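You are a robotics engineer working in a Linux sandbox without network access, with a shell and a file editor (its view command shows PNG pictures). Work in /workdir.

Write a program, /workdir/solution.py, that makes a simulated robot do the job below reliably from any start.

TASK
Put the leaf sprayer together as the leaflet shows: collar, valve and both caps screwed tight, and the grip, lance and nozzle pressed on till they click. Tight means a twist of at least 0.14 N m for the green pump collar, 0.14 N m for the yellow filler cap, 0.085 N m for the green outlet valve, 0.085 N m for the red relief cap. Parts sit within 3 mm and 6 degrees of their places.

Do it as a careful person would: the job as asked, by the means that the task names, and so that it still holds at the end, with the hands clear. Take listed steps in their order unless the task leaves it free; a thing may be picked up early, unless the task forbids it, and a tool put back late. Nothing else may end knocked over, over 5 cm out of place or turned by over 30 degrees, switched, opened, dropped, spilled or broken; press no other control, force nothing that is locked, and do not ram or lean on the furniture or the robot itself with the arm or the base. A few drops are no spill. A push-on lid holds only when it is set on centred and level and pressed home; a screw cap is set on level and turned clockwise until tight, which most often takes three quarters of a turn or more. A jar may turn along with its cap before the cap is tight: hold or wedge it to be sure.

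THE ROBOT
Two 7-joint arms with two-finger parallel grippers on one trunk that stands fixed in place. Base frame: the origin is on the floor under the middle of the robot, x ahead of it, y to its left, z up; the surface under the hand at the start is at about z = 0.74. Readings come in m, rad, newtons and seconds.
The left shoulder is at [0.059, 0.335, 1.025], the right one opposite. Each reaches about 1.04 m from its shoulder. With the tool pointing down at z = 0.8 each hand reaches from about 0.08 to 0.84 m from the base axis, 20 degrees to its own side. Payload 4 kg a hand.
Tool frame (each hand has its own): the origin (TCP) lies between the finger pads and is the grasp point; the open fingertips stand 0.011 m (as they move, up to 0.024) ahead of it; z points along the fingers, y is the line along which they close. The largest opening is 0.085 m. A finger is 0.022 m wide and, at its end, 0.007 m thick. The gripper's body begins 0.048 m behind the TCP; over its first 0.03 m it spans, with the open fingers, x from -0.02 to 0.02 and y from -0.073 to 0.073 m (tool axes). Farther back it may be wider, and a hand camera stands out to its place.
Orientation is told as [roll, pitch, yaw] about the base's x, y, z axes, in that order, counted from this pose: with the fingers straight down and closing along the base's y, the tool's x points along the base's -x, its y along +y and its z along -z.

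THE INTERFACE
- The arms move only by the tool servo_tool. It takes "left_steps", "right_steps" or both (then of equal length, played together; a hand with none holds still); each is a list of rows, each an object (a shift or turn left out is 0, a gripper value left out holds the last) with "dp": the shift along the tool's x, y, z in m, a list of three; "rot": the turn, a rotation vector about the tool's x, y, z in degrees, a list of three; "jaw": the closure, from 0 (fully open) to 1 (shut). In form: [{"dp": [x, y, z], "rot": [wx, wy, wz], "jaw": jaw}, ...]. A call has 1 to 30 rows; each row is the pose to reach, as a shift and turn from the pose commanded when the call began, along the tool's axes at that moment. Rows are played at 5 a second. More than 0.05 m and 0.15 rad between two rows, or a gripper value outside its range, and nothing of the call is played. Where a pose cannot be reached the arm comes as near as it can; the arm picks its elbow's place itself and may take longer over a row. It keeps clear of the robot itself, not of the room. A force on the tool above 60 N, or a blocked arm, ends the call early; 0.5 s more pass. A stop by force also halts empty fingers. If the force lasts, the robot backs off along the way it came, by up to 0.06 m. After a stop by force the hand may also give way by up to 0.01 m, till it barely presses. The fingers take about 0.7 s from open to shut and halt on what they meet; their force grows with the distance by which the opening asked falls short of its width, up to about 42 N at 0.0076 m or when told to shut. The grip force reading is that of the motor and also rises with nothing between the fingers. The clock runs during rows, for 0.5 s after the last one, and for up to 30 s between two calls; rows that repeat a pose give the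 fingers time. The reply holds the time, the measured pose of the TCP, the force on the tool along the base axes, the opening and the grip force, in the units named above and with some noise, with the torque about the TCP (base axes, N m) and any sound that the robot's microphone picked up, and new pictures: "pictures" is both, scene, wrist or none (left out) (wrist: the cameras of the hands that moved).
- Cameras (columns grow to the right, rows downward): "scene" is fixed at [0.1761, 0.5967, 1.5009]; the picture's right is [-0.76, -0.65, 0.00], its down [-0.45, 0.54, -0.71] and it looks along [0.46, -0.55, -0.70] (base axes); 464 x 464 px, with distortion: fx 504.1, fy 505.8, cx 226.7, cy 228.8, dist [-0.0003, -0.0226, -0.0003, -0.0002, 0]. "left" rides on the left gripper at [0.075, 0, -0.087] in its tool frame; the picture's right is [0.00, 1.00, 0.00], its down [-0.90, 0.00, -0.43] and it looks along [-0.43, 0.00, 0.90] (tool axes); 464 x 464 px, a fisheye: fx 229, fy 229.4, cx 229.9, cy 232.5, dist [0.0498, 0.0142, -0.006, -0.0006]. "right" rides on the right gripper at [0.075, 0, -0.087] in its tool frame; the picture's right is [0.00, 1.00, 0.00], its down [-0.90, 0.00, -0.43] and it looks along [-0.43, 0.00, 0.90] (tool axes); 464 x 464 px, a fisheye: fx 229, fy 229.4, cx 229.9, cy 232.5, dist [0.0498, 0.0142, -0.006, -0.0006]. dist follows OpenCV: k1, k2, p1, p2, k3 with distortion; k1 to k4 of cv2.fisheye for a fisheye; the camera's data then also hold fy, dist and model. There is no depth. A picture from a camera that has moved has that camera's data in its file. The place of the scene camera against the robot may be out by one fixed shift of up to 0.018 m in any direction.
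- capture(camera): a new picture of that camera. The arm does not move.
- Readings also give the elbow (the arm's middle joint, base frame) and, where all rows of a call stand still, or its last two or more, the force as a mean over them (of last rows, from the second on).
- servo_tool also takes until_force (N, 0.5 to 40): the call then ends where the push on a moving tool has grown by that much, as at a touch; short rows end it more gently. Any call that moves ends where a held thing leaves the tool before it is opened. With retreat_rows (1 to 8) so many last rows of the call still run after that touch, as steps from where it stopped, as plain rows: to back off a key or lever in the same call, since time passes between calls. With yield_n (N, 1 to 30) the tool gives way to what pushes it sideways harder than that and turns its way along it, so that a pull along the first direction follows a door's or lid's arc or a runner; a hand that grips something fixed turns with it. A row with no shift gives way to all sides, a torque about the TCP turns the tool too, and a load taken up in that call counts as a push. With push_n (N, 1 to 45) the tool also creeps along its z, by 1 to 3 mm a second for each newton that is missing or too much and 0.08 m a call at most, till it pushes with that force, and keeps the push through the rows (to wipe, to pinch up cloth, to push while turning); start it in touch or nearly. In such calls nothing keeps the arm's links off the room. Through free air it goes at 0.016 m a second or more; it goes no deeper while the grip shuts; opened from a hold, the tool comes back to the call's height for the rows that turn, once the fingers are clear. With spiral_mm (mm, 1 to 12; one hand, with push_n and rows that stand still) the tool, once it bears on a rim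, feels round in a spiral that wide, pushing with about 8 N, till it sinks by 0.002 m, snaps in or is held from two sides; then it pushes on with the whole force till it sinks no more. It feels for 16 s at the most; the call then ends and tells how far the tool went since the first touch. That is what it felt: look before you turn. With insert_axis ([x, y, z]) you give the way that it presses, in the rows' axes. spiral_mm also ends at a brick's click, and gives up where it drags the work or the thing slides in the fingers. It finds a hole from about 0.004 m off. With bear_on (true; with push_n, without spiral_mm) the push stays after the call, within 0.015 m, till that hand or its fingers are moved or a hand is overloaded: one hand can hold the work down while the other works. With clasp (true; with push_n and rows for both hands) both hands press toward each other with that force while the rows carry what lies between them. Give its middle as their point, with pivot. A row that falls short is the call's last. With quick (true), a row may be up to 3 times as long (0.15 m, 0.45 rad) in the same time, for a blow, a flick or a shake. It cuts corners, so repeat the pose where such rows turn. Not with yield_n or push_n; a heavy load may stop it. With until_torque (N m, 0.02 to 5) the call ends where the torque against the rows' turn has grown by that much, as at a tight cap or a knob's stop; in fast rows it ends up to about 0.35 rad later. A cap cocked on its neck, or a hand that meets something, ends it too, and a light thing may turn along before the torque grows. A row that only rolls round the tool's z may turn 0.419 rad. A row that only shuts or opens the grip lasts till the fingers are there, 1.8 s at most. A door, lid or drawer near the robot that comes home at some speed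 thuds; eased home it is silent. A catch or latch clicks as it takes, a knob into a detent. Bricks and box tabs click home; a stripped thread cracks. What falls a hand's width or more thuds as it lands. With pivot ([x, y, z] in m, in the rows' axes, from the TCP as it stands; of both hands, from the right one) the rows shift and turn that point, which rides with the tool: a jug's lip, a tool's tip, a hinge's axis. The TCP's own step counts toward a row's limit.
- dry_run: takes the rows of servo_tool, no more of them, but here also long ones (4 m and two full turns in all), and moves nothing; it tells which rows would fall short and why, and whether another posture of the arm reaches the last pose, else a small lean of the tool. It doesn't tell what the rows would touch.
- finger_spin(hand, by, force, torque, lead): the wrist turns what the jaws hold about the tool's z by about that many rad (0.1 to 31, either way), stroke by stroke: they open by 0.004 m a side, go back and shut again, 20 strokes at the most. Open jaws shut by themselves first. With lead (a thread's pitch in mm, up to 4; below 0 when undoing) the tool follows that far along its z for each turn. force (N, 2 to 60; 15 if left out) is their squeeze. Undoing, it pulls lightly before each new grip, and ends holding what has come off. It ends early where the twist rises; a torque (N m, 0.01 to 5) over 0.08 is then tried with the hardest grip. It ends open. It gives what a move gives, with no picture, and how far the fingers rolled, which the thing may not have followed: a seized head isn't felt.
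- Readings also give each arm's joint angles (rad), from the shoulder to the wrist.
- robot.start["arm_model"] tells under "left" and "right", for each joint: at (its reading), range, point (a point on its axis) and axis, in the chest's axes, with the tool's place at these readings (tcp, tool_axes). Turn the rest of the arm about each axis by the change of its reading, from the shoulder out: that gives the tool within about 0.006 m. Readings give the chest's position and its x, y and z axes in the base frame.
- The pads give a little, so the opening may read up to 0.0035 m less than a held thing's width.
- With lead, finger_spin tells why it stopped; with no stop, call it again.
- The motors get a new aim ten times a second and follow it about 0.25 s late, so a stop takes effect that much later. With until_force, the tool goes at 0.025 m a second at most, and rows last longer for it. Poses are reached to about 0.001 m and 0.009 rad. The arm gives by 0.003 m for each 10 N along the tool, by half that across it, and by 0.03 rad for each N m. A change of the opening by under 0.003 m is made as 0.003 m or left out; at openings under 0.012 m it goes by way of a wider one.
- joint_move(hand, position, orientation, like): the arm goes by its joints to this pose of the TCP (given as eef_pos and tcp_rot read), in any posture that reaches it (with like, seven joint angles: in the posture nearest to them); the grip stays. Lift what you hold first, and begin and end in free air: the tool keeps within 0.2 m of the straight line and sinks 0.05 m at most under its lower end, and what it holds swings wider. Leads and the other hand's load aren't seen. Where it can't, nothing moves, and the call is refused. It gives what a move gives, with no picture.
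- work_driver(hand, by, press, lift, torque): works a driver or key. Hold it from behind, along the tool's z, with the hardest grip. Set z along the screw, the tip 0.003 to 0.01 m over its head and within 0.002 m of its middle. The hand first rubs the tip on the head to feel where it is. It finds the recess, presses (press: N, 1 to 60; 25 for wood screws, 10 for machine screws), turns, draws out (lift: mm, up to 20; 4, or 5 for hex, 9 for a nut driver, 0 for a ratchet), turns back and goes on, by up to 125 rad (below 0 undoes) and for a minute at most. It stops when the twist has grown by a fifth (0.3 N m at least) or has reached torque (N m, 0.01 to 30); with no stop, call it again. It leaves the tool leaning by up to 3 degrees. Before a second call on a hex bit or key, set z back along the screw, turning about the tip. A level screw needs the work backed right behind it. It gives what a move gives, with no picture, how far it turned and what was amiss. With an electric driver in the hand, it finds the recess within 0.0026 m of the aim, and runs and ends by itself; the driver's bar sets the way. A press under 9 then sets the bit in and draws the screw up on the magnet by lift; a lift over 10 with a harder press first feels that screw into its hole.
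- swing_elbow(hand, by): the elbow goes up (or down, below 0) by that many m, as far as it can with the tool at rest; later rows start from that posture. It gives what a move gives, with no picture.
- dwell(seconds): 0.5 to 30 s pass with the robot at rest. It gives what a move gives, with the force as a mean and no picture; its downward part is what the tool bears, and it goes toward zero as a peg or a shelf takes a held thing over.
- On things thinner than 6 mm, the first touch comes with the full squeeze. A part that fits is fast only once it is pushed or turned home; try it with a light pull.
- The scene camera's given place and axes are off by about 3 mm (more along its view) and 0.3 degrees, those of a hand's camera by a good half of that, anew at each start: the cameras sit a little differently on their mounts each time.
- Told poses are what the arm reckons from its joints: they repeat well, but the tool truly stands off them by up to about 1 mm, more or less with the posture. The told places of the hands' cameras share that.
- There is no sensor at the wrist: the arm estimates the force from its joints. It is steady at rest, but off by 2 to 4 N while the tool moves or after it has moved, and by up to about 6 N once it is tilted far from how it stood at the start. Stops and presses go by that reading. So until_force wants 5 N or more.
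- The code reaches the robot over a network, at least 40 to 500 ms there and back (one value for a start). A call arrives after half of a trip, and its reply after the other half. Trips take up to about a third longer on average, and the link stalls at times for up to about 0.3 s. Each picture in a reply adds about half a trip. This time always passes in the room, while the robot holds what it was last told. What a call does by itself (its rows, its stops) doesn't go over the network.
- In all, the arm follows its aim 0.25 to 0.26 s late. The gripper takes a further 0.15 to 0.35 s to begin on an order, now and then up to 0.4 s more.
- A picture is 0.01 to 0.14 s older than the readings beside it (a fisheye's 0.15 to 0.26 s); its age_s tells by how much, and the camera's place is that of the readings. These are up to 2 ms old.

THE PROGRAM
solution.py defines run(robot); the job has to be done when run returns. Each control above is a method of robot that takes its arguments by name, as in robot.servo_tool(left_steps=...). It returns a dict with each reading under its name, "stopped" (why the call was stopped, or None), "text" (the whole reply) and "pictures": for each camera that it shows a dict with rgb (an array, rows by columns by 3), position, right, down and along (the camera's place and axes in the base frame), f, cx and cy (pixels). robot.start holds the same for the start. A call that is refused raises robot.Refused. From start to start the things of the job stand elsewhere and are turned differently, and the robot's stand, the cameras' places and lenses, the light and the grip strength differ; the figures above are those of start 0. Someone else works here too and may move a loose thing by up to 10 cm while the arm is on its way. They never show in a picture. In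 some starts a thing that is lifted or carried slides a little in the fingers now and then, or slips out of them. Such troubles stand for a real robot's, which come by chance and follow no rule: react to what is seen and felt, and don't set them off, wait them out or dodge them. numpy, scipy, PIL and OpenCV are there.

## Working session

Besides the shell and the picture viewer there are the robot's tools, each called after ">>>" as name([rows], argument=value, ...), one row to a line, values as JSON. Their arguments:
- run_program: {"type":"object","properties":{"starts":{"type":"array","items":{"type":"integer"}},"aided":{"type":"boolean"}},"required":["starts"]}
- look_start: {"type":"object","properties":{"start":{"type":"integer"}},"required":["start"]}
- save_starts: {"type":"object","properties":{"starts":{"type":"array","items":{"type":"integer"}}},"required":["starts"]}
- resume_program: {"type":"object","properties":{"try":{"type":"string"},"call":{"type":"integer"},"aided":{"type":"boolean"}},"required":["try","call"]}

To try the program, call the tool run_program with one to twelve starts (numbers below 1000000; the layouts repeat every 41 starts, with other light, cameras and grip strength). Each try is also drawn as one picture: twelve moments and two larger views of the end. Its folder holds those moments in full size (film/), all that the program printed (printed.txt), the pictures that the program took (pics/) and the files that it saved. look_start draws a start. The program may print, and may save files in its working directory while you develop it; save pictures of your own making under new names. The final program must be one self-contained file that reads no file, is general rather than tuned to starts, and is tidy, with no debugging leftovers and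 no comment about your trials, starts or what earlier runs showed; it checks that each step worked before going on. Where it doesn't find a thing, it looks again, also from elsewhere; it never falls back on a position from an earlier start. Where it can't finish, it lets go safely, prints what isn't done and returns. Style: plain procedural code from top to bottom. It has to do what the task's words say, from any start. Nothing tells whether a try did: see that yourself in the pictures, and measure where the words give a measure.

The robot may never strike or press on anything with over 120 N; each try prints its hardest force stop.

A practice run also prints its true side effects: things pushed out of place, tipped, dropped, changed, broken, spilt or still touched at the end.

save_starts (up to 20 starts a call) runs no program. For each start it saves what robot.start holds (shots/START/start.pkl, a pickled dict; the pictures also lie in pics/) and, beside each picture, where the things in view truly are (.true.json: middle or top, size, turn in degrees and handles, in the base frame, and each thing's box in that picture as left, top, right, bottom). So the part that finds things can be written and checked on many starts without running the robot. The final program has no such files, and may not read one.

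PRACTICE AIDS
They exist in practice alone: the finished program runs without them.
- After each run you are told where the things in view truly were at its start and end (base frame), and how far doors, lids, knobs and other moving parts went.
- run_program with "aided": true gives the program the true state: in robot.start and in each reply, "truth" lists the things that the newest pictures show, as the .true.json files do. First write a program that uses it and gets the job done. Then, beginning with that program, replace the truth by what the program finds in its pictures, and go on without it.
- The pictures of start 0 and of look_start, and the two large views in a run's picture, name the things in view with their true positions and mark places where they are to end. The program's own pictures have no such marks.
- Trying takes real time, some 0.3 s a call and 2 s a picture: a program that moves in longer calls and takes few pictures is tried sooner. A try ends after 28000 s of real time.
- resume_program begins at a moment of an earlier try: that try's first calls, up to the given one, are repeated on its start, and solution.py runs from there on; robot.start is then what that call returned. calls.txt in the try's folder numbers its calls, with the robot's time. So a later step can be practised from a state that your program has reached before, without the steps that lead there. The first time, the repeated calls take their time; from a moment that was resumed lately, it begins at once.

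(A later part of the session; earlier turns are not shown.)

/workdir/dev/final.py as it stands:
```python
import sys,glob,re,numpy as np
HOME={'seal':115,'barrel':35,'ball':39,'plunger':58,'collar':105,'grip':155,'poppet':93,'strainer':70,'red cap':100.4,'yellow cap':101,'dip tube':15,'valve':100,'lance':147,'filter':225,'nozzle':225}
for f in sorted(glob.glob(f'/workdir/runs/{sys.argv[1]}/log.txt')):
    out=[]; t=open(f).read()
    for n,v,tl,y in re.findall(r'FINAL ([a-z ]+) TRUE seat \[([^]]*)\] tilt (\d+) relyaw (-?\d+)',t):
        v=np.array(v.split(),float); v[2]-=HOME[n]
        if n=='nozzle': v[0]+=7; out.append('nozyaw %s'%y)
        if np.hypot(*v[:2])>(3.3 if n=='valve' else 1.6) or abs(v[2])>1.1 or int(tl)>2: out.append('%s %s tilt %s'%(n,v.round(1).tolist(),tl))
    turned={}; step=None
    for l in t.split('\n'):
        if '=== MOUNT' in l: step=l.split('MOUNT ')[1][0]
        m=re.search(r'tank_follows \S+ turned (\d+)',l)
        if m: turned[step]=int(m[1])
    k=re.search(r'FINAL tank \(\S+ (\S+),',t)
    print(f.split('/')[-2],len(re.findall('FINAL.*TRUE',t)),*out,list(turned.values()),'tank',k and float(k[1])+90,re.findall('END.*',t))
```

>>> run_program(starts=[38,35,42,43,46,47,49,50,53,54], aided=true)

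```text
start 38: the program ran to its end; ended at 937 s after 509 calls; force stops 0; side effects: none; picture: runs/023_start38/film.png
truly, at the start (base frame, m): pump seal middle [0.551, 0.092, 0.753], turned -107.0 degrees; pump barrel middle [0.674, 0.359, 0.797], turned -159.0 degrees; valve ball middle [0.55, 0.353, 0.758], turned -52.0 degrees; pump plunger middle [0.72, 0.26, 0.803], turned -90.0 degrees; filler strainer middle [0.709, -0.271, 0.775], turned -15.0 degrees; dip tube middle [0.76, -0.35, 0.802], turned -90.0 degrees; nozzle filter middle [0.512, -0.321, 0.758], turned -54.0 degrees; relief poppet middle [0.493, 0.299, 0.754], turned -79.0 degrees; green pump collar middle [0.635, 0.25, 0.765], turned -90.0 degrees; black pump grip middle [0.792, 0.059, 0.763], turned -3.0 degrees; yellow filler cap middle [0.676, -0.378, 0.762], turned 113.0 degrees; green outlet valve middle [0.463, -0.188, 0.753], turned -38.0 degrees; brass lance middle [0.73, 0.34, 0.793], turned -90.0 degrees; orange nozzle middle [0.607, -0.236, 0.759], turned -145.0 degrees; red relief cap middle [0.593, -0.323, 0.763], turned -156.0 degrees; sprayer tank middle [0.66, -0.025, 0.81], turned -90.0 degrees
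truly, at the end (base frame, m): pump plunger middle [0.662, 0.051, 0.861], turned 122.0 degrees; green pump collar middle [0.662, 0.052, 0.87], turned -113.0 degrees; black pump grip middle [0.661, 0.05, 0.918], turned 35.0 degrees; yellow filler cap middle [0.621, -0.059, 0.863], turned 143.0 degrees; green outlet valve middle [0.674, -0.014, 0.878], turned -115.0 degrees; brass lance middle [0.676, -0.015, 0.94], turned -130.0 degrees; orange nozzle middle [0.669, -0.013, 0.99], turned -109.0 degrees; red relief cap middle [0.608, 0.01, 0.863], turned -103.0 degrees; muslin middle [0.596, -0.594, 0.757], its own corners [[0.703, -0.53, 0.741], [0.662, -0.635, 0.741], [0.623, -0.735, 0.761], [0.449, -0.522, 0.741]], 38% lying open
Trouble: the grip lies otherwise than it seemed
The sprayer is put together.

start 35: the program ran to its end; ended at 1161 s after 584 calls; force stops 0; side effects: none; picture: runs/023_start35/film.png
truly, at the start (base frame, m): pump seal middle [0.553, -0.062, 0.753], turned -77.0 degrees; pump barrel middle [0.778, 0.069, 0.797], turned -50.0 degrees; valve ball middle [0.538, 0.198, 0.758], turned -165.0 degrees; pump plunger middle [0.72, 0.16, 0.803], turned -90.0 degrees; filler strainer middle [0.867, -0.389, 0.762], turned -60.0 degrees; dip tube middle [0.76, -0.45, 0.802], turned -90.0 degrees; nozzle filter middle [0.514, -0.269, 0.758], turned -109.0 degrees; relief poppet middle [0.571, 0.272, 0.763], turned 134.0 degrees; green pump collar middle [0.664, 0.221, 0.765], turned -107.0 degrees; black pump grip middle [0.748, 0.321, 0.755], turned 40.0 degrees; yellow filler cap middle [0.687, -0.415, 0.762], turned 127.0 degrees; green outlet valve middle [0.56, -0.209, 0.762], turned 7.0 degrees; brass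 lance middle [0.73, 0.24, 0.793], turned -90.0 degrees; orange nozzle middle [0.66, -0.285, 0.759], turned 158.0 degrees; red relief cap middle [0.397, -0.299, 0.754], turned 102.0 degrees; sprayer tank middle [0.66, -0.125, 0.81], turned -90.0 degrees
truly, at the end (base frame, m): nozzle filter middle [0.686, -0.11, 0.983], turned -91.0 degrees; green pump collar middle [0.673, -0.043, 0.87], turned 179.0 degrees; black pump grip middle [0.672, -0.043, 0.918], turned 24.0 degrees; yellow filler cap middle [0.632, -0.153, 0.863], turned 138.0 degrees; green outlet valve middle [0.689, -0.109, 0.878], turned 92.0 degrees; brass lance middle [0.687, -0.109, 0.94], turned -73.0 degrees; orange nozzle middle [0.68, -0.107, 0.991], turned -110.0 degrees; red relief cap middle [0.619, -0.084, 0.863], turned 126.0 degrees; muslin middle [0.597, -0.693, 0.757], its own corners [[0.703, -0.629, 0.741], [0.662, -0.735, 0.741], [0.624, -0.835, 0.761], [0.45, -0.622, 0.741]], 38% lying open
Trouble: the robot refused a move (it found no way there; nothing moved)
Trouble: the strainer cannot be set down in this grasp
Trouble: the robot refused a move (it found no way there; nothing moved)
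Trouble: the strainer cannot be set down in this grasp
Trouble: the robot refused a move (it found no way there; nothing moved)
Trouble: the nozzle does not come to its seat
Trouble: the nozzle cannot be set down in this grasp
Trouble: the nozzle lies otherwise than it seemed
The sprayer is put together.

start 42: the program ran to its end; ended at 1122 s after 549 calls; force stops 0; side effects: none; picture: runs/023_start42/film.png
truly, at the start (base frame, m): pump seal middle [0.457, 0.084, 0.752], turned -143.0 degrees; pump barrel middle [0.738, 0.15, 0.797], turned -102.0 degrees; valve ball middle [0.439, 0.203, 0.749], turned -43.0 degrees; pump plunger middle [0.67, 0.21, 0.803], turned -90.0 degrees; filler strainer middle [0.854, -0.117, 0.766], turned -158.0 degrees; dip tube middle [0.71, -0.4, 0.802], turned -90.0 degrees; nozzle filter middle [0.492, -0.298, 0.758], turned 61.0 degrees; relief poppet middle [0.496, 0.218, 0.763], turned -113.0 degrees; green pump collar middle [0.609, 0.222, 0.765], turned -143.0 degrees; black pump grip middle [0.712, 0.062, 0.763], turned -51.0 degrees; yellow filler cap middle [0.63, -0.385, 0.762], turned 139.0 degrees; green outlet valve middle [0.51, -0.206, 0.762], turned -13.0 degrees; brass lance middle [0.68, 0.29, 0.793], turned -90.0 degrees; orange nozzle middle [0.626, -0.307, 0.759], turned 171.0 degrees; red relief cap middle [0.426, -0.4, 0.754], turned 96.0 degrees; sprayer tank middle [0.61, -0.075, 0.81], turned -90.0 degrees
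truly, at the end (base frame, m): pump plunger middle [0.618, 0.001, 0.861], turned -154.0 degrees; green pump collar middle [0.617, 0.002, 0.87], turned 172.0 degrees; black pump grip middle [0.618, 0.001, 0.918], turned -89.0 degrees; yellow filler cap middle [0.585, -0.112, 0.863], turned 134.0 degrees; green outlet valve middle [0.634, -0.062, 0.878], turned -131.0 degrees; brass lance middle [0.636, -0.064, 0.94], turned -174.0 degrees; orange nozzle middle [0.629, -0.062, 0.99], turned -107.0 degrees; red relief cap middle [0.567, -0.044, 0.863], turned -116.0 degrees; muslin middle [0.546, -0.644, 0.757], its own corners [[0.653, -0.58, 0.741], [0.612, -0.685, 0.741], [0.573, -0.785, 0.761], [0.399, -0.572, 0.741]], 38% lying open
Trouble: the grip lies otherwise than it seemed
Trouble: the lance has slipped
Trouble: the left hand was stopped on its way
Trouble: the lance lies otherwise than it seemed
Trouble: the filter has slipped
The sprayer is put together.

start 43: the program ran to its end; ended at 979 s after 531 calls; force stops 0; side effects: none; picture: runs/023_start43/film.png
truly, at the start (base frame, m): pump seal middle [0.443, 0.003, 0.744], turned 103.0 degrees; pump barrel middle [0.667, 0.485, 0.788], turned 115.0 degrees; valve ball middle [0.467, 0.293, 0.749], turned -147.0 degrees; pump plunger middle [0.72, 0.31, 0.803], turned -90.0 degrees; filler strainer middle [0.805, 0.005, 0.775], turned -177.0 degrees; dip tube middle [0.76, -0.3, 0.802], turned -90.0 degrees; nozzle filter middle [0.439, -0.08, 0.749], turned -57.0 degrees; relief poppet middle [0.515, 0.42, 0.763], turned 23.0 degrees; green pump collar middle [0.63, 0.279, 0.765], turned 20.0 degrees; black pump grip middle [0.668, 0.185, 0.763], turned 6.0 degrees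; yellow filler cap middle [0.683, -0.337, 0.762], turned -58.0 degrees; green outlet valve middle [0.489, -0.176, 0.757], turned -148.0 degrees; brass lance middle [0.73, 0.39, 0.793], turned -90.0 degrees; orange nozzle middle [0.644, -0.16, 0.759], turned 155.0 degrees; red relief cap middle [0.513, -0.28, 0.763], turned -96.0 degrees; sprayer tank middle [0.66, 0.025, 0.81], turned -90.0 degrees
truly, at the end (base frame, m): green pump collar middle [0.675, 0.108, 0.87], turned -37.0 degrees; black pump grip middle [0.674, 0.107, 0.918], turned 11.0 degrees; yellow filler cap middle [0.648, -0.007, 0.863], turned -47.0 degrees; green outlet valve middle [0.695, 0.045, 0.878], turned -128.0 degrees; brass lance middle [0.697, 0.044, 0.94], turned -128.0 degrees; orange nozzle middle [0.69, 0.045, 0.991], turned -104.0 degrees; red relief cap middle [0.627, 0.06, 0.863], turned -124.0 degrees; muslin middle [0.596, -0.544, 0.757], its own corners [[0.703, -0.48, 0.741], [0.662, -0.585, 0.741], [0.623, -0.685, 0.761], [0.449, -0.472, 0.741]], 38% lying open
The sprayer is put together.

start 46: the program ran to its end; ended at 1075 s after 573 calls; force stops 0; side effects: none; picture: runs/023_start46/film.png
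truly, at the start (base frame, m): pump seal middle [0.558, -0.045, 0.753], turned 153.0 degrees; pump barrel middle [0.664, 0.342, 0.797], turned 82.0 degrees; valve ball middle [0.484, 0.173, 0.749], turned -86.0 degrees; pump plunger middle [0.72, 0.21, 0.803], turned -90.0 degrees; filler strainer middle [0.885, -0.192, 0.766], turned 82.0 degrees; dip tube middle [0.76, -0.4, 0.802], turned -90.0 degrees; nozzle filter middle [0.547, -0.189, 0.758], turned 139.0 degrees; relief poppet middle [0.56, 0.333, 0.763], turned 50.0 degrees; green pump collar middle [0.662, 0.154, 0.765], turned 95.0 degrees; black pump grip middle [0.783, 0.226, 0.763], turned -97.0 degrees; yellow filler cap middle [0.62, -0.407, 0.762], turned -161.0 degrees; green outlet valve middle [0.485, -0.333, 0.753], turned -2.0 degrees; brass lance middle [0.73, 0.29, 0.793], turned -90.0 degrees; orange nozzle middle [0.663, -0.252, 0.759], turned 157.0 degrees; red relief cap middle [0.523, -0.485, 0.754], turned 166.0 degrees; sprayer tank middle [0.66, -0.075, 0.81], turned -90.0 degrees
truly, at the end (base frame, m): green pump collar middle [0.671, 0.013, 0.87], turned 79.0 degrees; black pump grip middle [0.672, 0.015, 0.918], turned -126.0 degrees; yellow filler cap middle [0.632, -0.098, 0.863], turned -143.0 degrees; green outlet valve middle [0.683, -0.052, 0.878], turned -113.0 degrees; brass lance middle [0.686, -0.053, 0.94], turned -54.0 degrees; orange nozzle middle [0.679, -0.051, 0.99], turned -110.0 degrees; red relief cap middle [0.618, -0.029, 0.863], turned -168.0 degrees; muslin middle [0.596, -0.644, 0.757], its own corners [[0.703, -0.58, 0.741], [0.662, -0.685, 0.741], [0.623, -0.785, 0.761], [0.449, -0.572, 0.741]], 38% lying open
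Trouble: the filter is not where it was
Trouble: no free way for the right hand
The sprayer is put together.

start 47: the program ran to its end; ended at 1439 s after 594 calls; force stops 1, the hardest at 60 N; side effects: none; picture: runs/023_start47/film.png
truly, at the start (base frame, m): pump seal middle [0.468, 0.112, 0.753], turned -15.0 degrees; pump barrel middle [0.67, 0.13, 0.797], turned -90.0 degrees; valve ball middle [0.534, 0.159, 0.758], turned 82.0 degrees; pump plunger middle [0.67, 0.21, 0.803], turned -90.0 degrees; filler strainer middle [0.711, -0.316, 0.775], turned -117.0 degrees; dip tube middle [0.71, -0.4, 0.802], turned -90.0 degrees; nozzle filter middle [0.437, -0.275, 0.749], turned -152.0 degrees; relief poppet middle [0.461, 0.308, 0.763], turned 98.0 degrees; green pump collar middle [0.615, 0.305, 0.765], turned -21.0 degrees; black pump grip middle [0.584, 0.22, 0.763], turned 31.0 degrees; yellow filler cap middle [0.631, -0.496, 0.754], turned 108.0 degrees; green outlet valve middle [0.428, -0.404, 0.753], turned -43.0 degrees; brass lance middle [0.68, 0.29, 0.793], turned -90.0 degrees; orange nozzle middle [0.627, -0.401, 0.759], turned 78.0 degrees; red relief cap middle [0.488, -0.406, 0.763], turned -62.0 degrees; sprayer tank middle [0.61, -0.075, 0.81], turned -90.0 degrees
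truly, at the end (base frame, m): pump plunger middle [0.619, -0.003, 0.861], turned -157.0 degrees; green pump collar middle [0.619, -0.002, 0.87], turned -56.0 degrees; black pump grip middle [0.618, -0.003, 0.918], turned -50.0 degrees; yellow filler cap middle [0.582, -0.114, 0.863], turned 119.0 degrees; green outlet valve middle [0.637, -0.068, 0.878], turned 110.0 degrees; brass lance middle [0.635, -0.069, 0.94], turned -101.0 degrees; orange nozzle middle [0.628, -0.067, 0.99], turned -110.0 degrees; red relief cap middle [0.567, -0.046, 0.863], turned -6.0 degrees; muslin middle [0.547, -0.643, 0.757], its own corners [[0.653, -0.579, 0.741], [0.612, -0.685, 0.741], [0.574, -0.785, 0.761], [0.4, -0.572, 0.741]], 38% lying open
Trouble: the collar is not where it was
Trouble: the right hand was stopped on its way
Trouble: the valve has slipped
Trouble: the nozzle lies otherwise than it seemed
Trouble: the right hand was stopped on its way
Trouble: the right hand was stopped on its way
The sprayer is put together.

start 49: the program ran to its end; ended at 1048 s after 552 calls; force stops 0; side effects: none; picture: runs/023_start49/film.png
truly, at the start (base frame, m): pump seal middle [0.485, -0.036, 0.753], turned -127.0 degrees; pump barrel middle [0.692, 0.342, 0.797], turned -107.0 degrees; valve ball middle [0.473, 0.294, 0.758], turned 75.0 degrees; pump plunger middle [0.67, 0.21, 0.803], turned -90.0 degrees; filler strainer middle [0.701, -0.518, 0.762], turned -6.0 degrees; dip tube middle [0.71, -0.4, 0.802], turned -90.0 degrees; nozzle filter middle [0.44, -0.252, 0.749], turned -166.0 degrees; relief poppet middle [0.447, 0.219, 0.754], turned 18.0 degrees; green pump collar middle [0.593, 0.216, 0.765], turned -104.0 degrees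; black pump grip middle [0.573, 0.106, 0.763], turned 170.0 degrees; yellow filler cap middle [0.624, -0.382, 0.762], turned 2.0 degrees; green outlet valve middle [0.493, -0.475, 0.753], turned 105.0 degrees; brass lance middle [0.68, 0.29, 0.793], turned -90.0 degrees; orange nozzle middle [0.634, -0.467, 0.754], turned -96.0 degrees; red relief cap middle [0.549, -0.269, 0.763], turned -138.0 degrees; sprayer tank middle [0.61, -0.075, 0.81], turned -90.0 degrees
truly, at the end (base frame, m): green pump collar middle [0.621, 0.016, 0.87], turned -172.0 degrees; black pump grip middle [0.622, 0.017, 0.918], turned 148.0 degrees; yellow filler cap middle [0.575, -0.092, 0.863], turned 50.0 degrees; green outlet valve middle [0.629, -0.05, 0.878], turned -109.0 degrees; brass lance middle [0.632, -0.051, 0.94], turned -106.0 degrees; orange nozzle middle [0.625, -0.048, 0.991], turned -115.0 degrees; red relief cap middle [0.565, -0.023, 0.863], turned -114.0 degrees; muslin middle [0.546, -0.644, 0.757], its own corners [[0.653, -0.58, 0.741], [0.612, -0.685, 0.741], [0.573, -0.785, 0.761], [0.399, -0.572, 0.741]], 38% lying open
Trouble: the seal lies otherwise than it seemed
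Trouble: the seal is not where it was
Trouble: the strainer does not come to its seat
The sprayer is put together.

start 50: the program ran to its end; ended at 1017 s after 489 calls; force stops 0; side effects: none; picture: runs/023_start50/film.png
truly, at the start (base frame, m): pump seal middle [0.467, 0.122, 0.753], turned 162.0 degrees; pump barrel middle [0.663, 0.451, 0.757], turned 4.0 degrees; valve ball middle [0.323, 0.206, 0.749], turned 166.0 degrees; pump plunger middle [0.67, 0.26, 0.803], turned -90.0 degrees; filler strainer middle [0.784, -0.248, 0.766], turned 80.0 degrees; dip tube middle [0.71, -0.35, 0.802], turned -90.0 degrees; nozzle filter middle [0.509, -0.337, 0.758], turned -73.0 degrees; relief poppet middle [0.385, 0.23, 0.754], turned -90.0 degrees; green pump collar middle [0.723, 0.017, 0.765], turned -123.0 degrees; black pump grip middle [0.586, 0.211, 0.763], turned 40.0 degrees; yellow filler cap middle [0.626, -0.29, 0.762], turned 83.0 degrees; green outlet valve middle [0.43, -0.146, 0.753], turned -21.0 degrees; brass lance middle [0.68, 0.34, 0.793], turned -90.0 degrees; orange nozzle middle [0.622, -0.377, 0.759], turned -90.0 degrees; red relief cap middle [0.439, -0.275, 0.755], turned 92.0 degrees; sprayer tank middle [0.61, -0.025, 0.81], turned -90.0 degrees
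truly, at the end (base frame, m): green pump collar middle [0.62, 0.051, 0.87], turned -127.0 degrees; black pump grip middle [0.622, 0.05, 0.918], turned -36.0 degrees; yellow filler cap middle [0.582, -0.061, 0.863], turned 73.0 degrees; green outlet valve middle [0.633, -0.015, 0.878], turned -94.0 degrees; brass lance middle [0.636, -0.015, 0.94], turned -130.0 degrees; orange nozzle middle [0.629, -0.013, 0.991], turned -109.0 degrees; red relief cap middle [0.568, 0.008, 0.863], turned -128.0 degrees; muslin middle [0.547, -0.593, 0.757], its own corners [[0.653, -0.529, 0.741], [0.612, -0.635, 0.741], [0.574, -0.735, 0.761], [0.4, -0.522, 0.741]], 38% lying open
The sprayer is put together.

start 53: the program ran to its end; ended at 1135 s after 520 calls; force stops 0; side effects: none; picture: runs/023_start53/film.png
truly, at the start (base frame, m): pump seal middle [0.515, 0.042, 0.753], turned -88.0 degrees; pump barrel middle [0.65, 0.289, 0.797], turned -80.0 degrees; valve ball middle [0.587, 0.274, 0.758], turned 52.0 degrees; pump plunger middle [0.72, 0.16, 0.803], turned -90.0 degrees; filler strainer middle [0.869, -0.268, 0.763], turned 73.0 degrees; dip tube middle [0.76, -0.45, 0.802], turned -90.0 degrees; nozzle filter middle [0.446, -0.237, 0.749], turned 138.0 degrees; relief poppet middle [0.592, 0.163, 0.763], turned -115.0 degrees; green pump collar middle [0.645, 0.057, 0.765], turned -13.0 degrees; black pump grip middle [0.792, 0.224, 0.763], turned -2.0 degrees; yellow filler cap middle [0.636, -0.382, 0.762], turned 71.0 degrees; green outlet valve middle [0.461, -0.417, 0.753], turned -104.0 degrees; brass lance middle [0.73, 0.24, 0.793], turned -90.0 degrees; orange nozzle middle [0.628, -0.31, 0.766], turned -90.0 degrees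; red relief cap middle [0.544, -0.451, 0.763], turned 1.0 degrees; sprayer tank middle [0.66, -0.125, 0.81], turned -90.0 degrees
truly, at the end (base frame, m): pump plunger middle [0.682, -0.046, 0.861], turned -170.0 degrees; green pump collar middle [0.682, -0.046, 0.87], turned -24.0 degrees; black pump grip middle [0.684, -0.045, 0.918], turned -42.0 degrees; yellow filler cap middle [0.642, -0.157, 0.863], turned 95.0 degrees; green outlet valve middle [0.694, -0.113, 0.878], turned -94.0 degrees; brass lance middle [0.697, -0.113, 0.94], turned -100.0 degrees; orange nozzle middle [0.69, -0.11, 0.99], turned -110.0 degrees; red relief cap middle [0.629, -0.089, 0.863], turned 12.0 degrees; muslin middle [0.597, -0.693, 0.757], its own corners [[0.703, -0.629, 0.741], [0.662, -0.735, 0.741], [0.624, -0.835, 0.761], [0.45, -0.622, 0.741]], 38% lying open
The sprayer is put together.

start 54: the program ran to its end; ended at 1075 s after 525 calls; force stops 0; side effects: none; picture: runs/023_start54/film.png
truly, at the start (base frame, m): pump seal middle [0.497, -0.085, 0.749], turned 97.0 degrees; pump barrel middle [0.775, -0.061, 0.797], turned -27.0 degrees; valve ball middle [0.466, 0.101, 0.749], turned -176.0 degrees; pump plunger middle [0.72, 0.16, 0.803], turned -90.0 degrees; filler strainer middle [0.862, -0.293, 0.763], turned 75.0 degrees; dip tube middle [0.76, -0.45, 0.802], turned -90.0 degrees; nozzle filter middle [0.567, -0.252, 0.758], turned -70.0 degrees; relief poppet middle [0.585, 0.16, 0.763], turned -75.0 degrees; green pump collar middle [0.674, 0.259, 0.765], turned -72.0 degrees; black pump grip middle [0.687, 0.089, 0.764], turned 53.0 degrees; yellow filler cap middle [0.68, -0.293, 0.762], turned 0.0 degrees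; green outlet valve middle [0.489, -0.315, 0.758], turned -50.0 degrees; brass lance middle [0.73, 0.24, 0.793], turned -90.0 degrees; orange nozzle middle [0.68, -0.485, 0.759], turned -146.0 degrees; red relief cap middle [0.459, -0.263, 0.754], turned -158.0 degrees; sprayer tank middle [0.66, -0.125, 0.81], turned -90.0 degrees
truly, at the end (base frame, m): nozzle filter middle [0.686, -0.113, 0.983], turned -84.0 degrees; green pump collar middle [0.666, -0.048, 0.87], turned -88.0 degrees; black pump grip middle [0.666, -0.049, 0.918], turned 34.0 degrees; yellow filler cap middle [0.635, -0.162, 0.863], turned -24.0 degrees; green outlet valve middle [0.688, -0.114, 0.878], turned 72.0 degrees; brass lance middle [0.686, -0.113, 0.94], turned -87.0 degrees; orange nozzle middle [0.679, -0.111, 0.99], turned -107.0 degrees; red relief cap middle [0.616, -0.094, 0.863], turned 157.0 degrees; muslin middle [0.597, -0.693, 0.757], its own corners [[0.703, -0.629, 0.741], [0.662, -0.735, 0.741], [0.624, -0.835, 0.761], [0.45, -0.622, 0.741]], 38% lying open
Trouble: the grip lies otherwise than it seemed
Trouble: the grip lies otherwise than it seemed
Trouble: the grip lies otherwise than it seemed
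Trouble: the grip lies otherwise than it seemed
The sprayer is put together.
```

```bash
cd /workdir && python dev/final.py '023_*'; grep -h look_at_spout runs/023_*/log.txt | cut -c1-150; grep -n "60 N\|above" runs/023_start47/stops.txt | head -3; grep -B14 -A12 -E "STOP.*(60|above)" runs/023_start47/log.txt | grep -v picture | cut -c1-250
```

```text
023_start35 15 ball [2.1, 1.3, 0.0] tilt 4 nozyaw 0 [727, 728, 726, 726] tank -20.0 ['END real 2820 cpu 182']
023_start38 14 nozyaw 1 [726, 731, 727, 708] tank -20.0 ['END real 2508 cpu 171']
023_start42 14 ball [-1.5, 1.4, 0.0] tilt 3 valve [-3.2, 1.6, -0.1] tilt 0 nozyaw -1 [733, 724, 724, 754] tank -16.0 ['END real 2796 cpu 201']
023_start43 15 nozyaw -1 [724, 728, 724, 763] tank -13.0 ['END real 2518 cpu 161']
023_start46 15 ball [0.5, -1.9, 0.0] tilt 20 grip [1.4, 1.6, -0.1] tilt 1 nozyaw -1 [726, 728, 724, 750] tank -19.0 ['END real 2667 cpu 180']
023_start47 15 ball [0.8, 0.3, 0.0] tilt 5 grip [-1.8, -1.6, -0.1] tilt 1 nozyaw -1 [726, 728, 724, 739] tank -19.0 ['END real 3265 cpu 208']
023_start49 15 nozyaw -2 [730, 738, 727, 711] tank -23.0 ['END real 2601 cpu 173']
023_start50 15 ball [-2.4, 0.3, 0.0] tilt 5 valve [-3.4, -0.5, -0.1] tilt 0 nozyaw 0 [735, 728, 723, 719] tank -19.0 ['END real 2549 cpu 163']
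023_start53 14 grip [0.8, 1.9, -0.1] tilt 1 nozyaw 0 [723, 736, 726, 750] tank -20.0 ['END real 2690 cpu 160']
023_start54 15 ball [-0.2, 0.7, 0.0] tilt 8 grip [-0.6, -1.5, -0.1] tilt 1 nozyaw -1 [724, 726, 740, 724] tank -16.0 ['END real 2593 cpu 175']
1122.0  look_at_spout True sup 0.59 err [-2.5  1.9  1.5] tilt 0/2 yaw 160/-110 exact yaw 159.9 cpu 0.4
 887.4  look_at_spout True sup 0.71 err [-1.   0.2 -0.1] tilt 0/1 yaw 163/-106 exact yaw 163.3 cpu 0.4
1079.2  look_at_spout True sup 0.74 err [ 0.  -0.3 -1.6] tilt 0/1 yaw 163/-108 exact yaw 163.4 cpu 0.4
 937.0  look_at_spout True sup 0.82 err [ 0.3 -0.8 -1.5] tilt 0/0 yaw 167/-104 exact yaw 166.7 cpu 0.4
1024.5  look_at_spout True sup 0.69 err [ 0.   0.6 -2.6] tilt 0/4 yaw 160/-110 exact yaw 160.4 cpu 0.3
1390.3  look_at_spout True sup 0.80 err [-0.4 -0.1 -0.9] tilt 0/1 yaw 162/-110 exact yaw 161.9 cpu 0.3
1002.2  look_at_spout True sup 0.75 err [-0.4  1.8 -1. ] tilt 0/3 yaw 154/-117 exact yaw 154.3 cpu 0.4
 971.1  look_at_spout True sup 0.78 err [-0.2  0.  -0.4] tilt 0/0 yaw 160/-111 exact yaw 159.8 cpu 0.4
1087.0  look_at_spout True sup 0.72 err [ 0.3 -0.3 -0.2] tilt 0/0 yaw 160/-110 exact yaw 160.0 cpu 0.4
1034.3  look_at_spout True sup 0.71 err [-0.7 -0.6 -0.9] tilt 0/1 yaw 167/-104 exact yaw 167.2 cpu 0.3
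294:stops so far: 1, the hardest at 60 N
295:stopped (right hand): the force on the tool passed its limit at 60 N (the readings are from after the stop); the commanded pose is now the measured one
316:stops so far: 1, the hardest at 60 N
1200.3   #508 servo r 18  p [ 108.5 -333.4  252.5] sl 22 yaw -101.7 F [ 0.3 -0.4 -1.6] Tz 0.07 w 40.4 q [ 1.   0.   2.1 -0.1]  
1202.0   #509 servo r 3  p [ 100.2 -334.5  270.9] sl 21 yaw -101.8 F [-1.2  0.3 -0.3] Tz 0.07 w 40.4 q [ 0.9  0.   2.  -0.1]  
1204.7   #510 joint r 0  p [-14.1 -11.1 353.7] sl 0 yaw -70.2 F [-0.2 -0.7 -0.8] Tz 0.04 w 40.4 q [ 0.7 -0.   1.8 -0.1]  
1206.7   #511 servo r 5  p [-14.6 -11.  225.1] sl 0 yaw -70.2 F [-2.1  1.4  0. ] Tz 0.07 w 40.4 q [ 0.7 -0.   1.4 -0.1]  
1206.7   track_tank True sup 0.71 at [600.3 -55.  748.1] -18.1 err [-0.5 -0.2 -0.5] -0.1 cpu 0.2
1206.7  > check_seat filter
1206.7   track_tank True sup 0.71 at [600.3 -55.  748.1] -18.1 err [-0.5 -0.2 -0.5] -0.1 cpu 0.2
1206.7   look_at_seat True [-0.5  0.  -0. ] tilt 0.4 sup 0.84 TRUE seat [  1.2  -0.8 224.9] tilt 0 relyaw -2 cpu 0.0
1206.7 === MOUNT nozzle call 512
1206.7 plan_move right slant 22 lean 68 w 24+16 cpu 0.3
1206.7 > take nozzle
1212.2  #513 servo r 18  p [ 112.1 -327.   256.2] sl 21 yaw -101.7 F [ 0.1  1.2 -0.9] Tz 0.15 w 40.4 q [ 1.  -0.1  2.  -0.1]  
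1213.6  #514 servo r 1  p [ 112.2 -326.5  256.2] sl 21 yaw -101.5 F [ 0.   1.2 -0.9] Tz 0.14 w 40.4 q [ 1.  -0.1  2.  -0.1]  
1217.4  #515 joint r 0  p [  83.9 -257.7  360.5] sl 12 yaw -94.8 F [1.  0.1 2.1] Tz -0.11 w 40.4 q [0.6 0.6 1.6 0. ]  STOP stopped (right hand): the force on the tool passed its limit at 60 N (the readings are from after the stop); the commanded pose
1217.4  TROUBLE in travel the right hand was stopped on its way
1217.4  TROUBLE in take the right hand was stopped on its way
1217.4 > recover nozzle
1217.4  > relocate_tank
1220.8   #516 servo r 11  p [-14.2 -10.4 224.5] sl 0 yaw -70.0 F [-0.3  0.  -0.9] Tz 0.09 w 40.4 q [0.7 0.4 1.4 0. ]  
1220.8   track_tank True sup 0.70 at [600.5 -55.  748. ] -18.1 err [-0.4 -0.3 -0.6] -0.1 cpu 0.2
1220.8  > check_seat filter
1220.8   track_tank True sup 0.70 at [600.5 -55.  748. ] -18.1 err [-0.4 -0.3 -0.6] -0.1 cpu 0.2
1220.8   look_at_seat True [-0.4  0.1  0. ] tilt 0.3 sup 0.84 TRUE seat [  1.2  -0.8 224.9] tilt 0 relyaw -2 cpu 0.0
1220.8 === MOUNT nozzle call 517
1220.8 plan_move right slant 10 lean 80 w 24+16 cpu 0.3
```

```bash
cd /workdir && grep -vE '^ *[0-9.]+ +(picture|> )' runs/023_start47/log.txt | sed -n '/MOUNT nozzle/,/FINAL/p' | sed 's/  */ /g; s/\[ /[/g' | cut -c1-200 | head -64; sed -n '275,316p' runs/023_start47/stops.txt | cut -c1-200
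```

```text
1182.7 === MOUNT nozzle call 504
1182.7 plan_move right slant 22 lean 68 w 24+16 cpu 0.4
1189.7 #505 servo l 19 p [-305. 548.5 252.2] sl 0 yaw -180.0 F [1.5 0.1 -0.1] Tz -0.01 w 24.0 q [0.5 -0.3 1.3 2. ] 
1194.3 #506 servo r 17 p [138.9 -327.9 69.6] sl 22 yaw -101.8 F [0.4 -0.3 -0.2] Tz 0.08 w 40.4 q [1.2 0.3 1.7 0. ] 
1194.3 look_closely True sup 0.75 err [-0.3 -0.2 -0.2] tilt 90/90 yaw 78/78 cpu 1.8
1194.3 TROUBLE in take the nozzle lies otherwise than it seemed
1200.3 #508 servo r 18 p [108.5 -333.4 252.5] sl 22 yaw -101.7 F [0.3 -0.4 -1.6] Tz 0.07 w 40.4 q [1. 0. 2.1 -0.1] 
1202.0 #509 servo r 3 p [100.2 -334.5 270.9] sl 21 yaw -101.8 F [-1.2 0.3 -0.3] Tz 0.07 w 40.4 q [0.9 0. 2. -0.1] 
1204.7 #510 joint r 0 p [-14.1 -11.1 353.7] sl 0 yaw -70.2 F [-0.2 -0.7 -0.8] Tz 0.04 w 40.4 q [0.7 -0. 1.8 -0.1] 
1206.7 #511 servo r 5 p [-14.6 -11. 225.1] sl 0 yaw -70.2 F [-2.1 1.4 0. ] Tz 0.07 w 40.4 q [0.7 -0. 1.4 -0.1] 
1206.7 track_tank True sup 0.71 at [600.3 -55. 748.1] -18.1 err [-0.5 -0.2 -0.5] -0.1 cpu 0.2
1206.7 track_tank True sup 0.71 at [600.3 -55. 748.1] -18.1 err [-0.5 -0.2 -0.5] -0.1 cpu 0.2
1206.7 look_at_seat True [-0.5 0. -0. ] tilt 0.4 sup 0.84 TRUE seat [1.2 -0.8 224.9] tilt 0 relyaw -2 cpu 0.0
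1206.7 === MOUNT nozzle call 512
1206.7 plan_move right slant 22 lean 68 w 24+16 cpu 0.3
1212.2 #513 servo r 18 p [112.1 -327. 256.2] sl 21 yaw -101.7 F [0.1 1.2 -0.9] Tz 0.15 w 40.4 q [1. -0.1 2. -0.1] 
1213.6 #514 servo r 1 p [112.2 -326.5 256.2] sl 21 yaw -101.5 F [0. 1.2 -0.9] Tz 0.14 w 40.4 q [1. -0.1 2. -0.1] 
1217.4 #515 joint r 0 p [83.9 -257.7 360.5] sl 12 yaw -94.8 F [1. 0.1 2.1] Tz -0.11 w 40.4 q [0.6 0.6 1.6 0. ] STOP stopped (right hand): the force on the tool passed its limit at 60 N (the readings a
1217.4 TROUBLE in travel the right hand was stopped on its way
1217.4 TROUBLE in take the right hand was stopped on its way
1220.8 #516 servo r 11 p [-14.2 -10.4 224.5] sl 0 yaw -70.0 F [-0.3 0. -0.9] Tz 0.09 w 40.4 q [0.7 0.4 1.4 0. ] 
1220.8 track_tank True sup 0.70 at [600.5 -55. 748. ] -18.1 err [-0.4 -0.3 -0.6] -0.1 cpu 0.2
1220.8 track_tank True sup 0.70 at [600.5 -55. 748. ] -18.1 err [-0.4 -0.3 -0.6] -0.1 cpu 0.2
1220.8 look_at_seat True [-0.4 0.1 0. ] tilt 0.3 sup 0.84 TRUE seat [1.2 -0.8 224.9] tilt 0 relyaw -2 cpu 0.0
1220.8 === MOUNT nozzle call 517
1220.8 plan_move right slant 10 lean 80 w 24+16 cpu 0.3
1227.3 #518 servo r 18 p [132.1 -327.9 72.9] sl 10 yaw -101.9 F [-0.2 0.5 0.4] Tz 0.14 w 40.4 q [1. 0.4 1.3 0.2] 
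1227.3 look_closely True sup 0.81 err [-0.6 -0.1 -0.2] tilt 90/90 yaw 78/78 cpu 1.6
1232.9 #520 servo r 11 {'until_force': 7} p [124.1 -328.5 28.5] sl 10 yaw -101.9 F [-0.8 0.1 -0.9] Tz 0.09 w 40.4 q [1. 0.4 1.2 0.2] 
1234.7 #521 servo r 1 p [124.2 -328.5 28.9] sl 10 yaw -101.9 F [-0.8 0. -0.9] Tz 0.09 w 23.2 q [1. 0.4 1.2 0.2] 
1236.4 #522 servo r 4 p [123.8 -328.2 64.4] sl 10 yaw -101.9 F [-0.6 -0.7 -1.5] Tz -0.10 w 23.2 q [1. 0.5 1.3 0.2] 
1244.2 #523 servo r 30 p [40.7 -15.6 268.7] sl 80 yaw -3.0 F [-3.8 1.6 0.7] Tz -0.72 w 23.2 q [0.9 -0.3 1.3 2.3] 
1244.2 look_in_hand sup 0.60 moved [-1.1 -0.3 0.1] [-0.2 -0. 0. ] err [-0.8 2.5 -1.6] tilt 0/3 yaw 162/-107 | before err [-0.5 2.5 -0.5] tilt 0/3 yaw 162/-107
1244.2 track_tank True sup 0.47 at [600.5 -55.1 748.5] -18.1 err [-0.4 -0.3 -0.1] -0.1 cpu 0.3
1249.6 #525 servo r 16 {'until_force': 7} p [40.9 -15.6 239.8] sl 80 yaw -2.9 F [-3.6 2.8 0.1] Tz -0.68 w 23.2 q [1. -0.3 1.3 2.3] STOP stopped in row 16 (right hand): the force on the tool changed by
1249.6 lower z 229.6 cpu 0.0
1251.2 #526 servo r 1 p [40.9 -16.4 240.7] sl 80 yaw -3.0 F [-3.9 2.1 1.1] Tz -0.74 w 30.8 q [1. -0.3 1.3 2.3] 
1253.0 #527 servo r 4 p [52.7 -59.2 248.2] sl 80 yaw -3.0 F [-4.8 2.8 1.6] Tz -0.97 w 30.8 q [1. -0.3 1.3 2.3] 
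1253.0 plan_move right slant 0 lean 0 w 24+16 cpu 0.4
1258.8 #528 servo r 23 p [12.6 -20.9 351.4] sl 2 yaw 71.2 F [-0.1 0. -0.4] Tz 0.00 w 40.0 q [0.8 -0.1 1.9 2.4] STOP stopped in row 21 (right hand): the arm was blocked; the commanded pose is now the m
1258.8 TROUBLE in travel the right hand was stopped on its way
1258.8 TROUBLE in take the right hand was stopped on its way
1264.5 #529 servo r 20 p [-19.8 -33.2 218.7] sl 12 yaw -30.4 F [-1.2 1. 0.7] Tz -0.03 w 40.0 q [0.5 0.2 1. 0.7] 
1264.5 track_tank True sup 0.74 at [600.6 -57. 747.6] -18.3 err [-0.2 -0.3 -1. ] -0.3 cpu 0.2
1264.5 track_tank True sup 0.74 at [600.6 -57. 747.6] -18.3 err [-0.2 -0.3 -1. ] -0.3 cpu 0.2
1264.5 look_at_seat False [-0. -0. 1.7] tilt 0.1 sup 0.11 TRUE seat [-0.1 -0.2 224.9] tilt 0 relyaw -4 cpu 0.0
1273.9 #531 servo r 26 p [5.6 -41.9 261.6] sl 48 yaw -40.1 F [-3. 1.1 -0.8] Tz -0.53 w 40.0 q [0.3 -0. 0. 2.6] 
1273.9 look_at_seat False [-0. 0. 1.5] tilt 0.2 sup 0.14 TRUE seat [-0.1 -0.2 224.9] tilt 0 relyaw -4 cpu 0.0
1276.2 #533 servo r 2 p [5.9 -42. 261.6] sl 48 yaw -40.0 F [-3.3 1.4 -0.5] Tz -0.59 w 40.0 q [0.3 -0. 0. 2.6] 
1276.2 look_at_seat False [-0.1 0.2 1.3] tilt 0.4 sup 0.16 TRUE seat [-0.1 -0.2 224.9] tilt 0 relyaw -4 cpu 0.0
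1284.0 #535 servo r 20 p [-7.3 -65.1 270.1] sl 24 yaw 30.6 F [-2.5 0.9 0.6] Tz -0.02 w 40.0 q [0.4 -0.3 0.8 1.6] 
1284.0 track_tank True sup 0.79 at [600.6 -56.6 748.2] -18.6 err [-0.2 0.1 -0.4] -0.6 cpu 0.2
1284.0 search_parts missing ['filter'] cpu 0.0
1290.2 #537 servo r 20 p [-32.5 -60.4 258.2] sl 32 yaw -118.1 F [-3.8 0.9 0. ] Tz -0.22 w 40.0 q [0.3 0.4 0.5 -0.8] 
1293.5 #538 servo r 11 p [-49.4 -59.9 255.3] sl 36 yaw 164.1 F [-2.2 0.2 1.5] Tz -0.19 w 40.0 q [0.2 0.7 0.4 -1.8] 
1293.5 track_tank True sup 0.78 at [601. -57.1 747.9] -18.5 err [0.1 -0.3 -0.7] -0.5 cpu 0.3
1293.5 search_parts missing ['filter'] cpu 0.0
1300.2 #540 servo r 21 p [129.2 -65.2 190.5] sl 0 yaw -89.9 F [-1.4 0.4 0.1] Tz -0.07 w 40.0 q [1. 0.3 1.6 -0.2] 
1300.2 track_tank True sup 0.73 at [601.1 -56.9 748.3] -18.5 err [0.2 -0.2 -0.3] -0.5 cpu 0.2
1300.2 search_parts missing ['filter'] cpu 0.0
1304.7 #542 servo r 11 p [36.5 107.9 183.1] sl 12 yaw -69.9 F [-2.3 0.9 1.3] Tz -0.04 w 40.0 q [0.9 0.3 1.2 -0.1] 
1304.7 track_tank True sup 0.79 at [600.7 -56.9 748.7] -18.4 err [-0.2 -0.2 0.1] -0.4 cpu 0.2
1304.7 search_parts missing ['filter'] cpu 0.0
1310.4 #544 servo r 17 p [-117.6 -142. 180.4] sl 0 yaw -110.0 F [-0.5 -1.5 -0.3] Tz 0.24 w 40.0 q [0.4 0.4 1. -0.6] 
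left_eef_pos: [0.4787, 0.5596, 1.0001]
left_tcp_rot: [-0.002, 0.0, 1.573]
left_wrist_force: [1.7, 2.4, -0.4]
left_ft_torque: [-0.35, 0.31, -0.07]
left_grip_width: 0.024
left_grasp_force: 0.0
left_joint angles: [-0.686, 0.457, -0.281, 1.436, 0.127, 1.265, 1.963]
left_elbow: [0.1989, 0.4508, 1.403]
right_eef_pos: [0.6, -0.326, 1.1086]
right_tcp_rot: [0.192, 0.077, 3.072]
right_wrist_force: [1.0, 0.1, 2.1]
right_ft_torque: [0.13, 0.14, -0.11]
right_grip_width: 0.0404
right_grasp_force: 0.0
right_joint angles: [0.407, 0.553, 0.59, 0.99, -0.108, 1.593, 0.014]
right_elbow: [0.2679, -0.2469, 1.381]
the right forearm leant on something, up to 20 N
chest position: [0.0002, -0.0, 1.0247]
chest axes: [[1.0, 0.0, 0.0], [0.0, 1.0, 0.0], [0.0, 0.0, 1.0]]
stops so far: 1, the hardest at 60 N
stopped (right hand): the force on the tool passed its limit at 60 N (the readings are from after the stop); the commanded pose is now the measured one
#525 time: 1249.6
left_eef_pos: [0.4788, 0.5596, 1.0001]
left_tcp_rot: [-0.002, 0.0, 1.573]
left_wrist_force: [0.8, 1.7, 0.2]
left_ft_torque: [-0.22, 0.17, -0.05]
left_grip_width: 0.024
left_grasp_force: 0.0
left_joint angles: [-0.686, 0.457, -0.281, 1.436, 0.127, 1.265, 1.963]
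left_elbow: [0.1989, 0.4508, 1.403]
right_eef_pos: [0.6345, -0.0826, 0.9883]
right_tcp_rot: [0.033, 1.4, -1.589]
right_wrist_force: [-3.6, 2.8, 0.1]
right_ft_torque: [-0.32, 0.13, -0.68]
right_grip_width: 0.0232
right_grasp_force: 35.7
right_joint angles: [-0.29, 0.991, -0.344, 1.415, -1.213, 1.278, 2.328]
right_elbow: [0.3949, -0.4359, 1.2569]
right joints allow a turn about the tool's z of: [5.411, -2.269]
chest position: [0.0002, -0.0, 1.0247]
chest axes: [[1.0, 0.0, 0.0], [0.0, 1.0, 0.0], [0.0, 0.0, 1.0]]
stops so far: 1, the hardest at 60 N
```

```bash
cd /workdir && grep -c "leant" runs/*/stops.txt | grep -v ":0"; grep -l "leant" runs/*/* 2>/dev/null | head -20; ls runs/023_start47; awk '/^#528/,/^stopped/' runs/023_start47/stops.txt | grep -v "^left" | cut -c1-220; grep -n -E "^5(08|09|13|14|15|28)\b" runs/023_start47/calls.txt | cut -c1-300; grep -h "blocked" runs/0{19,20,21,22,23}_*/log.txt | cut -c1-200
```

```text
runs/021_start16/stops.txt:1
runs/023_start47/stops.txt:2
runs/020_start13/solution.py
runs/020_start15/solution.py
runs/020_start17/solution.py
runs/020_start2/solution.py
runs/020_start20/solution.py
runs/020_start26/solution.py
runs/020_start3/solution.py
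runs/020_start32/solution.py
runs/020_start34/solution.py
runs/020_start36/solution.py
runs/020_start5/solution.py
runs/020_start8/solution.py
runs/021_start11/solution.py
runs/021_start14/solution.py
runs/021_start16/solution.py
runs/021_start16/stops.txt
runs/021_start21/solution.py
runs/021_start23/solution.py
runs/021_start24/solution.py
runs/021_start25/solution.py
calls.txt
film
film.png
log.txt
pics
printed.txt
snap
solution.py
stops.txt
#528 time: 1258.8
right_eef_pos: [0.6059, -0.0788, 1.0999]
right_tcp_rot: [0.014, 0.037, -0.328]
right_wrist_force: [-0.1, 0.0, -0.4]
right_ft_torque: [-0.01, -0.09, 0.0]
right_grip_width: 0.04
right_grasp_force: 0.0
right_joint angles: [0.396, 0.82, -0.065, 0.436, 0.012, 1.901, 2.375]
right_elbow: [0.3461, -0.2161, 1.3122]
right joints allow a turn about the tool's z of: [5.585, -0.698]
the right wrist leant on something, up to 29 N
chest position: [0.0002, -0.0, 1.0247]
chest axes: [[1.0, 0.0, 0.0], [0.0, 1.0, 0.0], [0.0, 0.0, 1.0]]
stops so far: 2, the hardest at 60 N
stopped in row 21 (right hand): the arm was blocked; the commanded pose is now the measured one
508:508 1200.3 s servo_tool
509:509 1202.0 s servo_tool
513:513 1212.2 s servo_tool
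514:514 1213.6 s servo_tool
515:515 1217.4 s joint_move
528:528 1258.8 s servo_tool
1052.8   #510 servo r 4  p [  89.8 -227.2  356.9] sl 14 yaw -9.6 F [ 0.5 -0.2 -3.9] Tz 0.09 w 8.0 q [0.6 0.1 1.6 1.3]  STOP stopped in row 4 (right hand): the arm was blocked; the commanded pose is no
1258.8  #528 servo r 23  p [ 12.6 -20.9 351.4] sl 2 yaw 71.2 F [-0.1  0.  -0.4] Tz 0.00 w 40.0 q [ 0.8 -0.1  1.9  2.4]  STOP stopped in row 21 (right hand): the arm was blocked; the commanded pose is 
```

```bash
cd /workdir && grep -B20 -A6 "leant" runs/021_start16/stops.txt | grep -E "right|leant|^#" | cut -c1-200; ls runs/023_start47/film | head -20; grep -E "picture" runs/023_start47/log.txt | awk '$1>1240 && $1<1280'
```

```text
#510 time: 1052.8
right_eef_pos: [0.6276, -0.1896, 1.1054]
right_tcp_rot: [0.0, 0.246, -1.738]
right_wrist_force: [0.5, -0.2, -3.9]
right_ft_torque: [-0.07, -0.14, 0.09]
right_grip_width: 0.008
right_grasp_force: 0.0
right_joint angles: [0.176, 0.627, 0.147, 0.819, -0.326, 1.641, 1.311]
right_elbow: [0.304, -0.292, 1.3649]
right joints allow a turn about the tool's z of: [4.538, -1.92]
the right wrist leant on something, up to 17 N
stopped in row 4 (right hand): the arm was blocked; the commanded pose is now the measured one
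#535 time: 1116.1
00_0s.png
01_45s.png
02_112s.png
03_160s.png
04_233s.png
05_330s.png
06_510s.png
07_704s.png
08_932s.png
09_1094s.png
10_1276s.png
11_1439s.png
1244.2  picture 158
1264.5   picture 159
1273.9   picture 160
1276.2   picture 161
```

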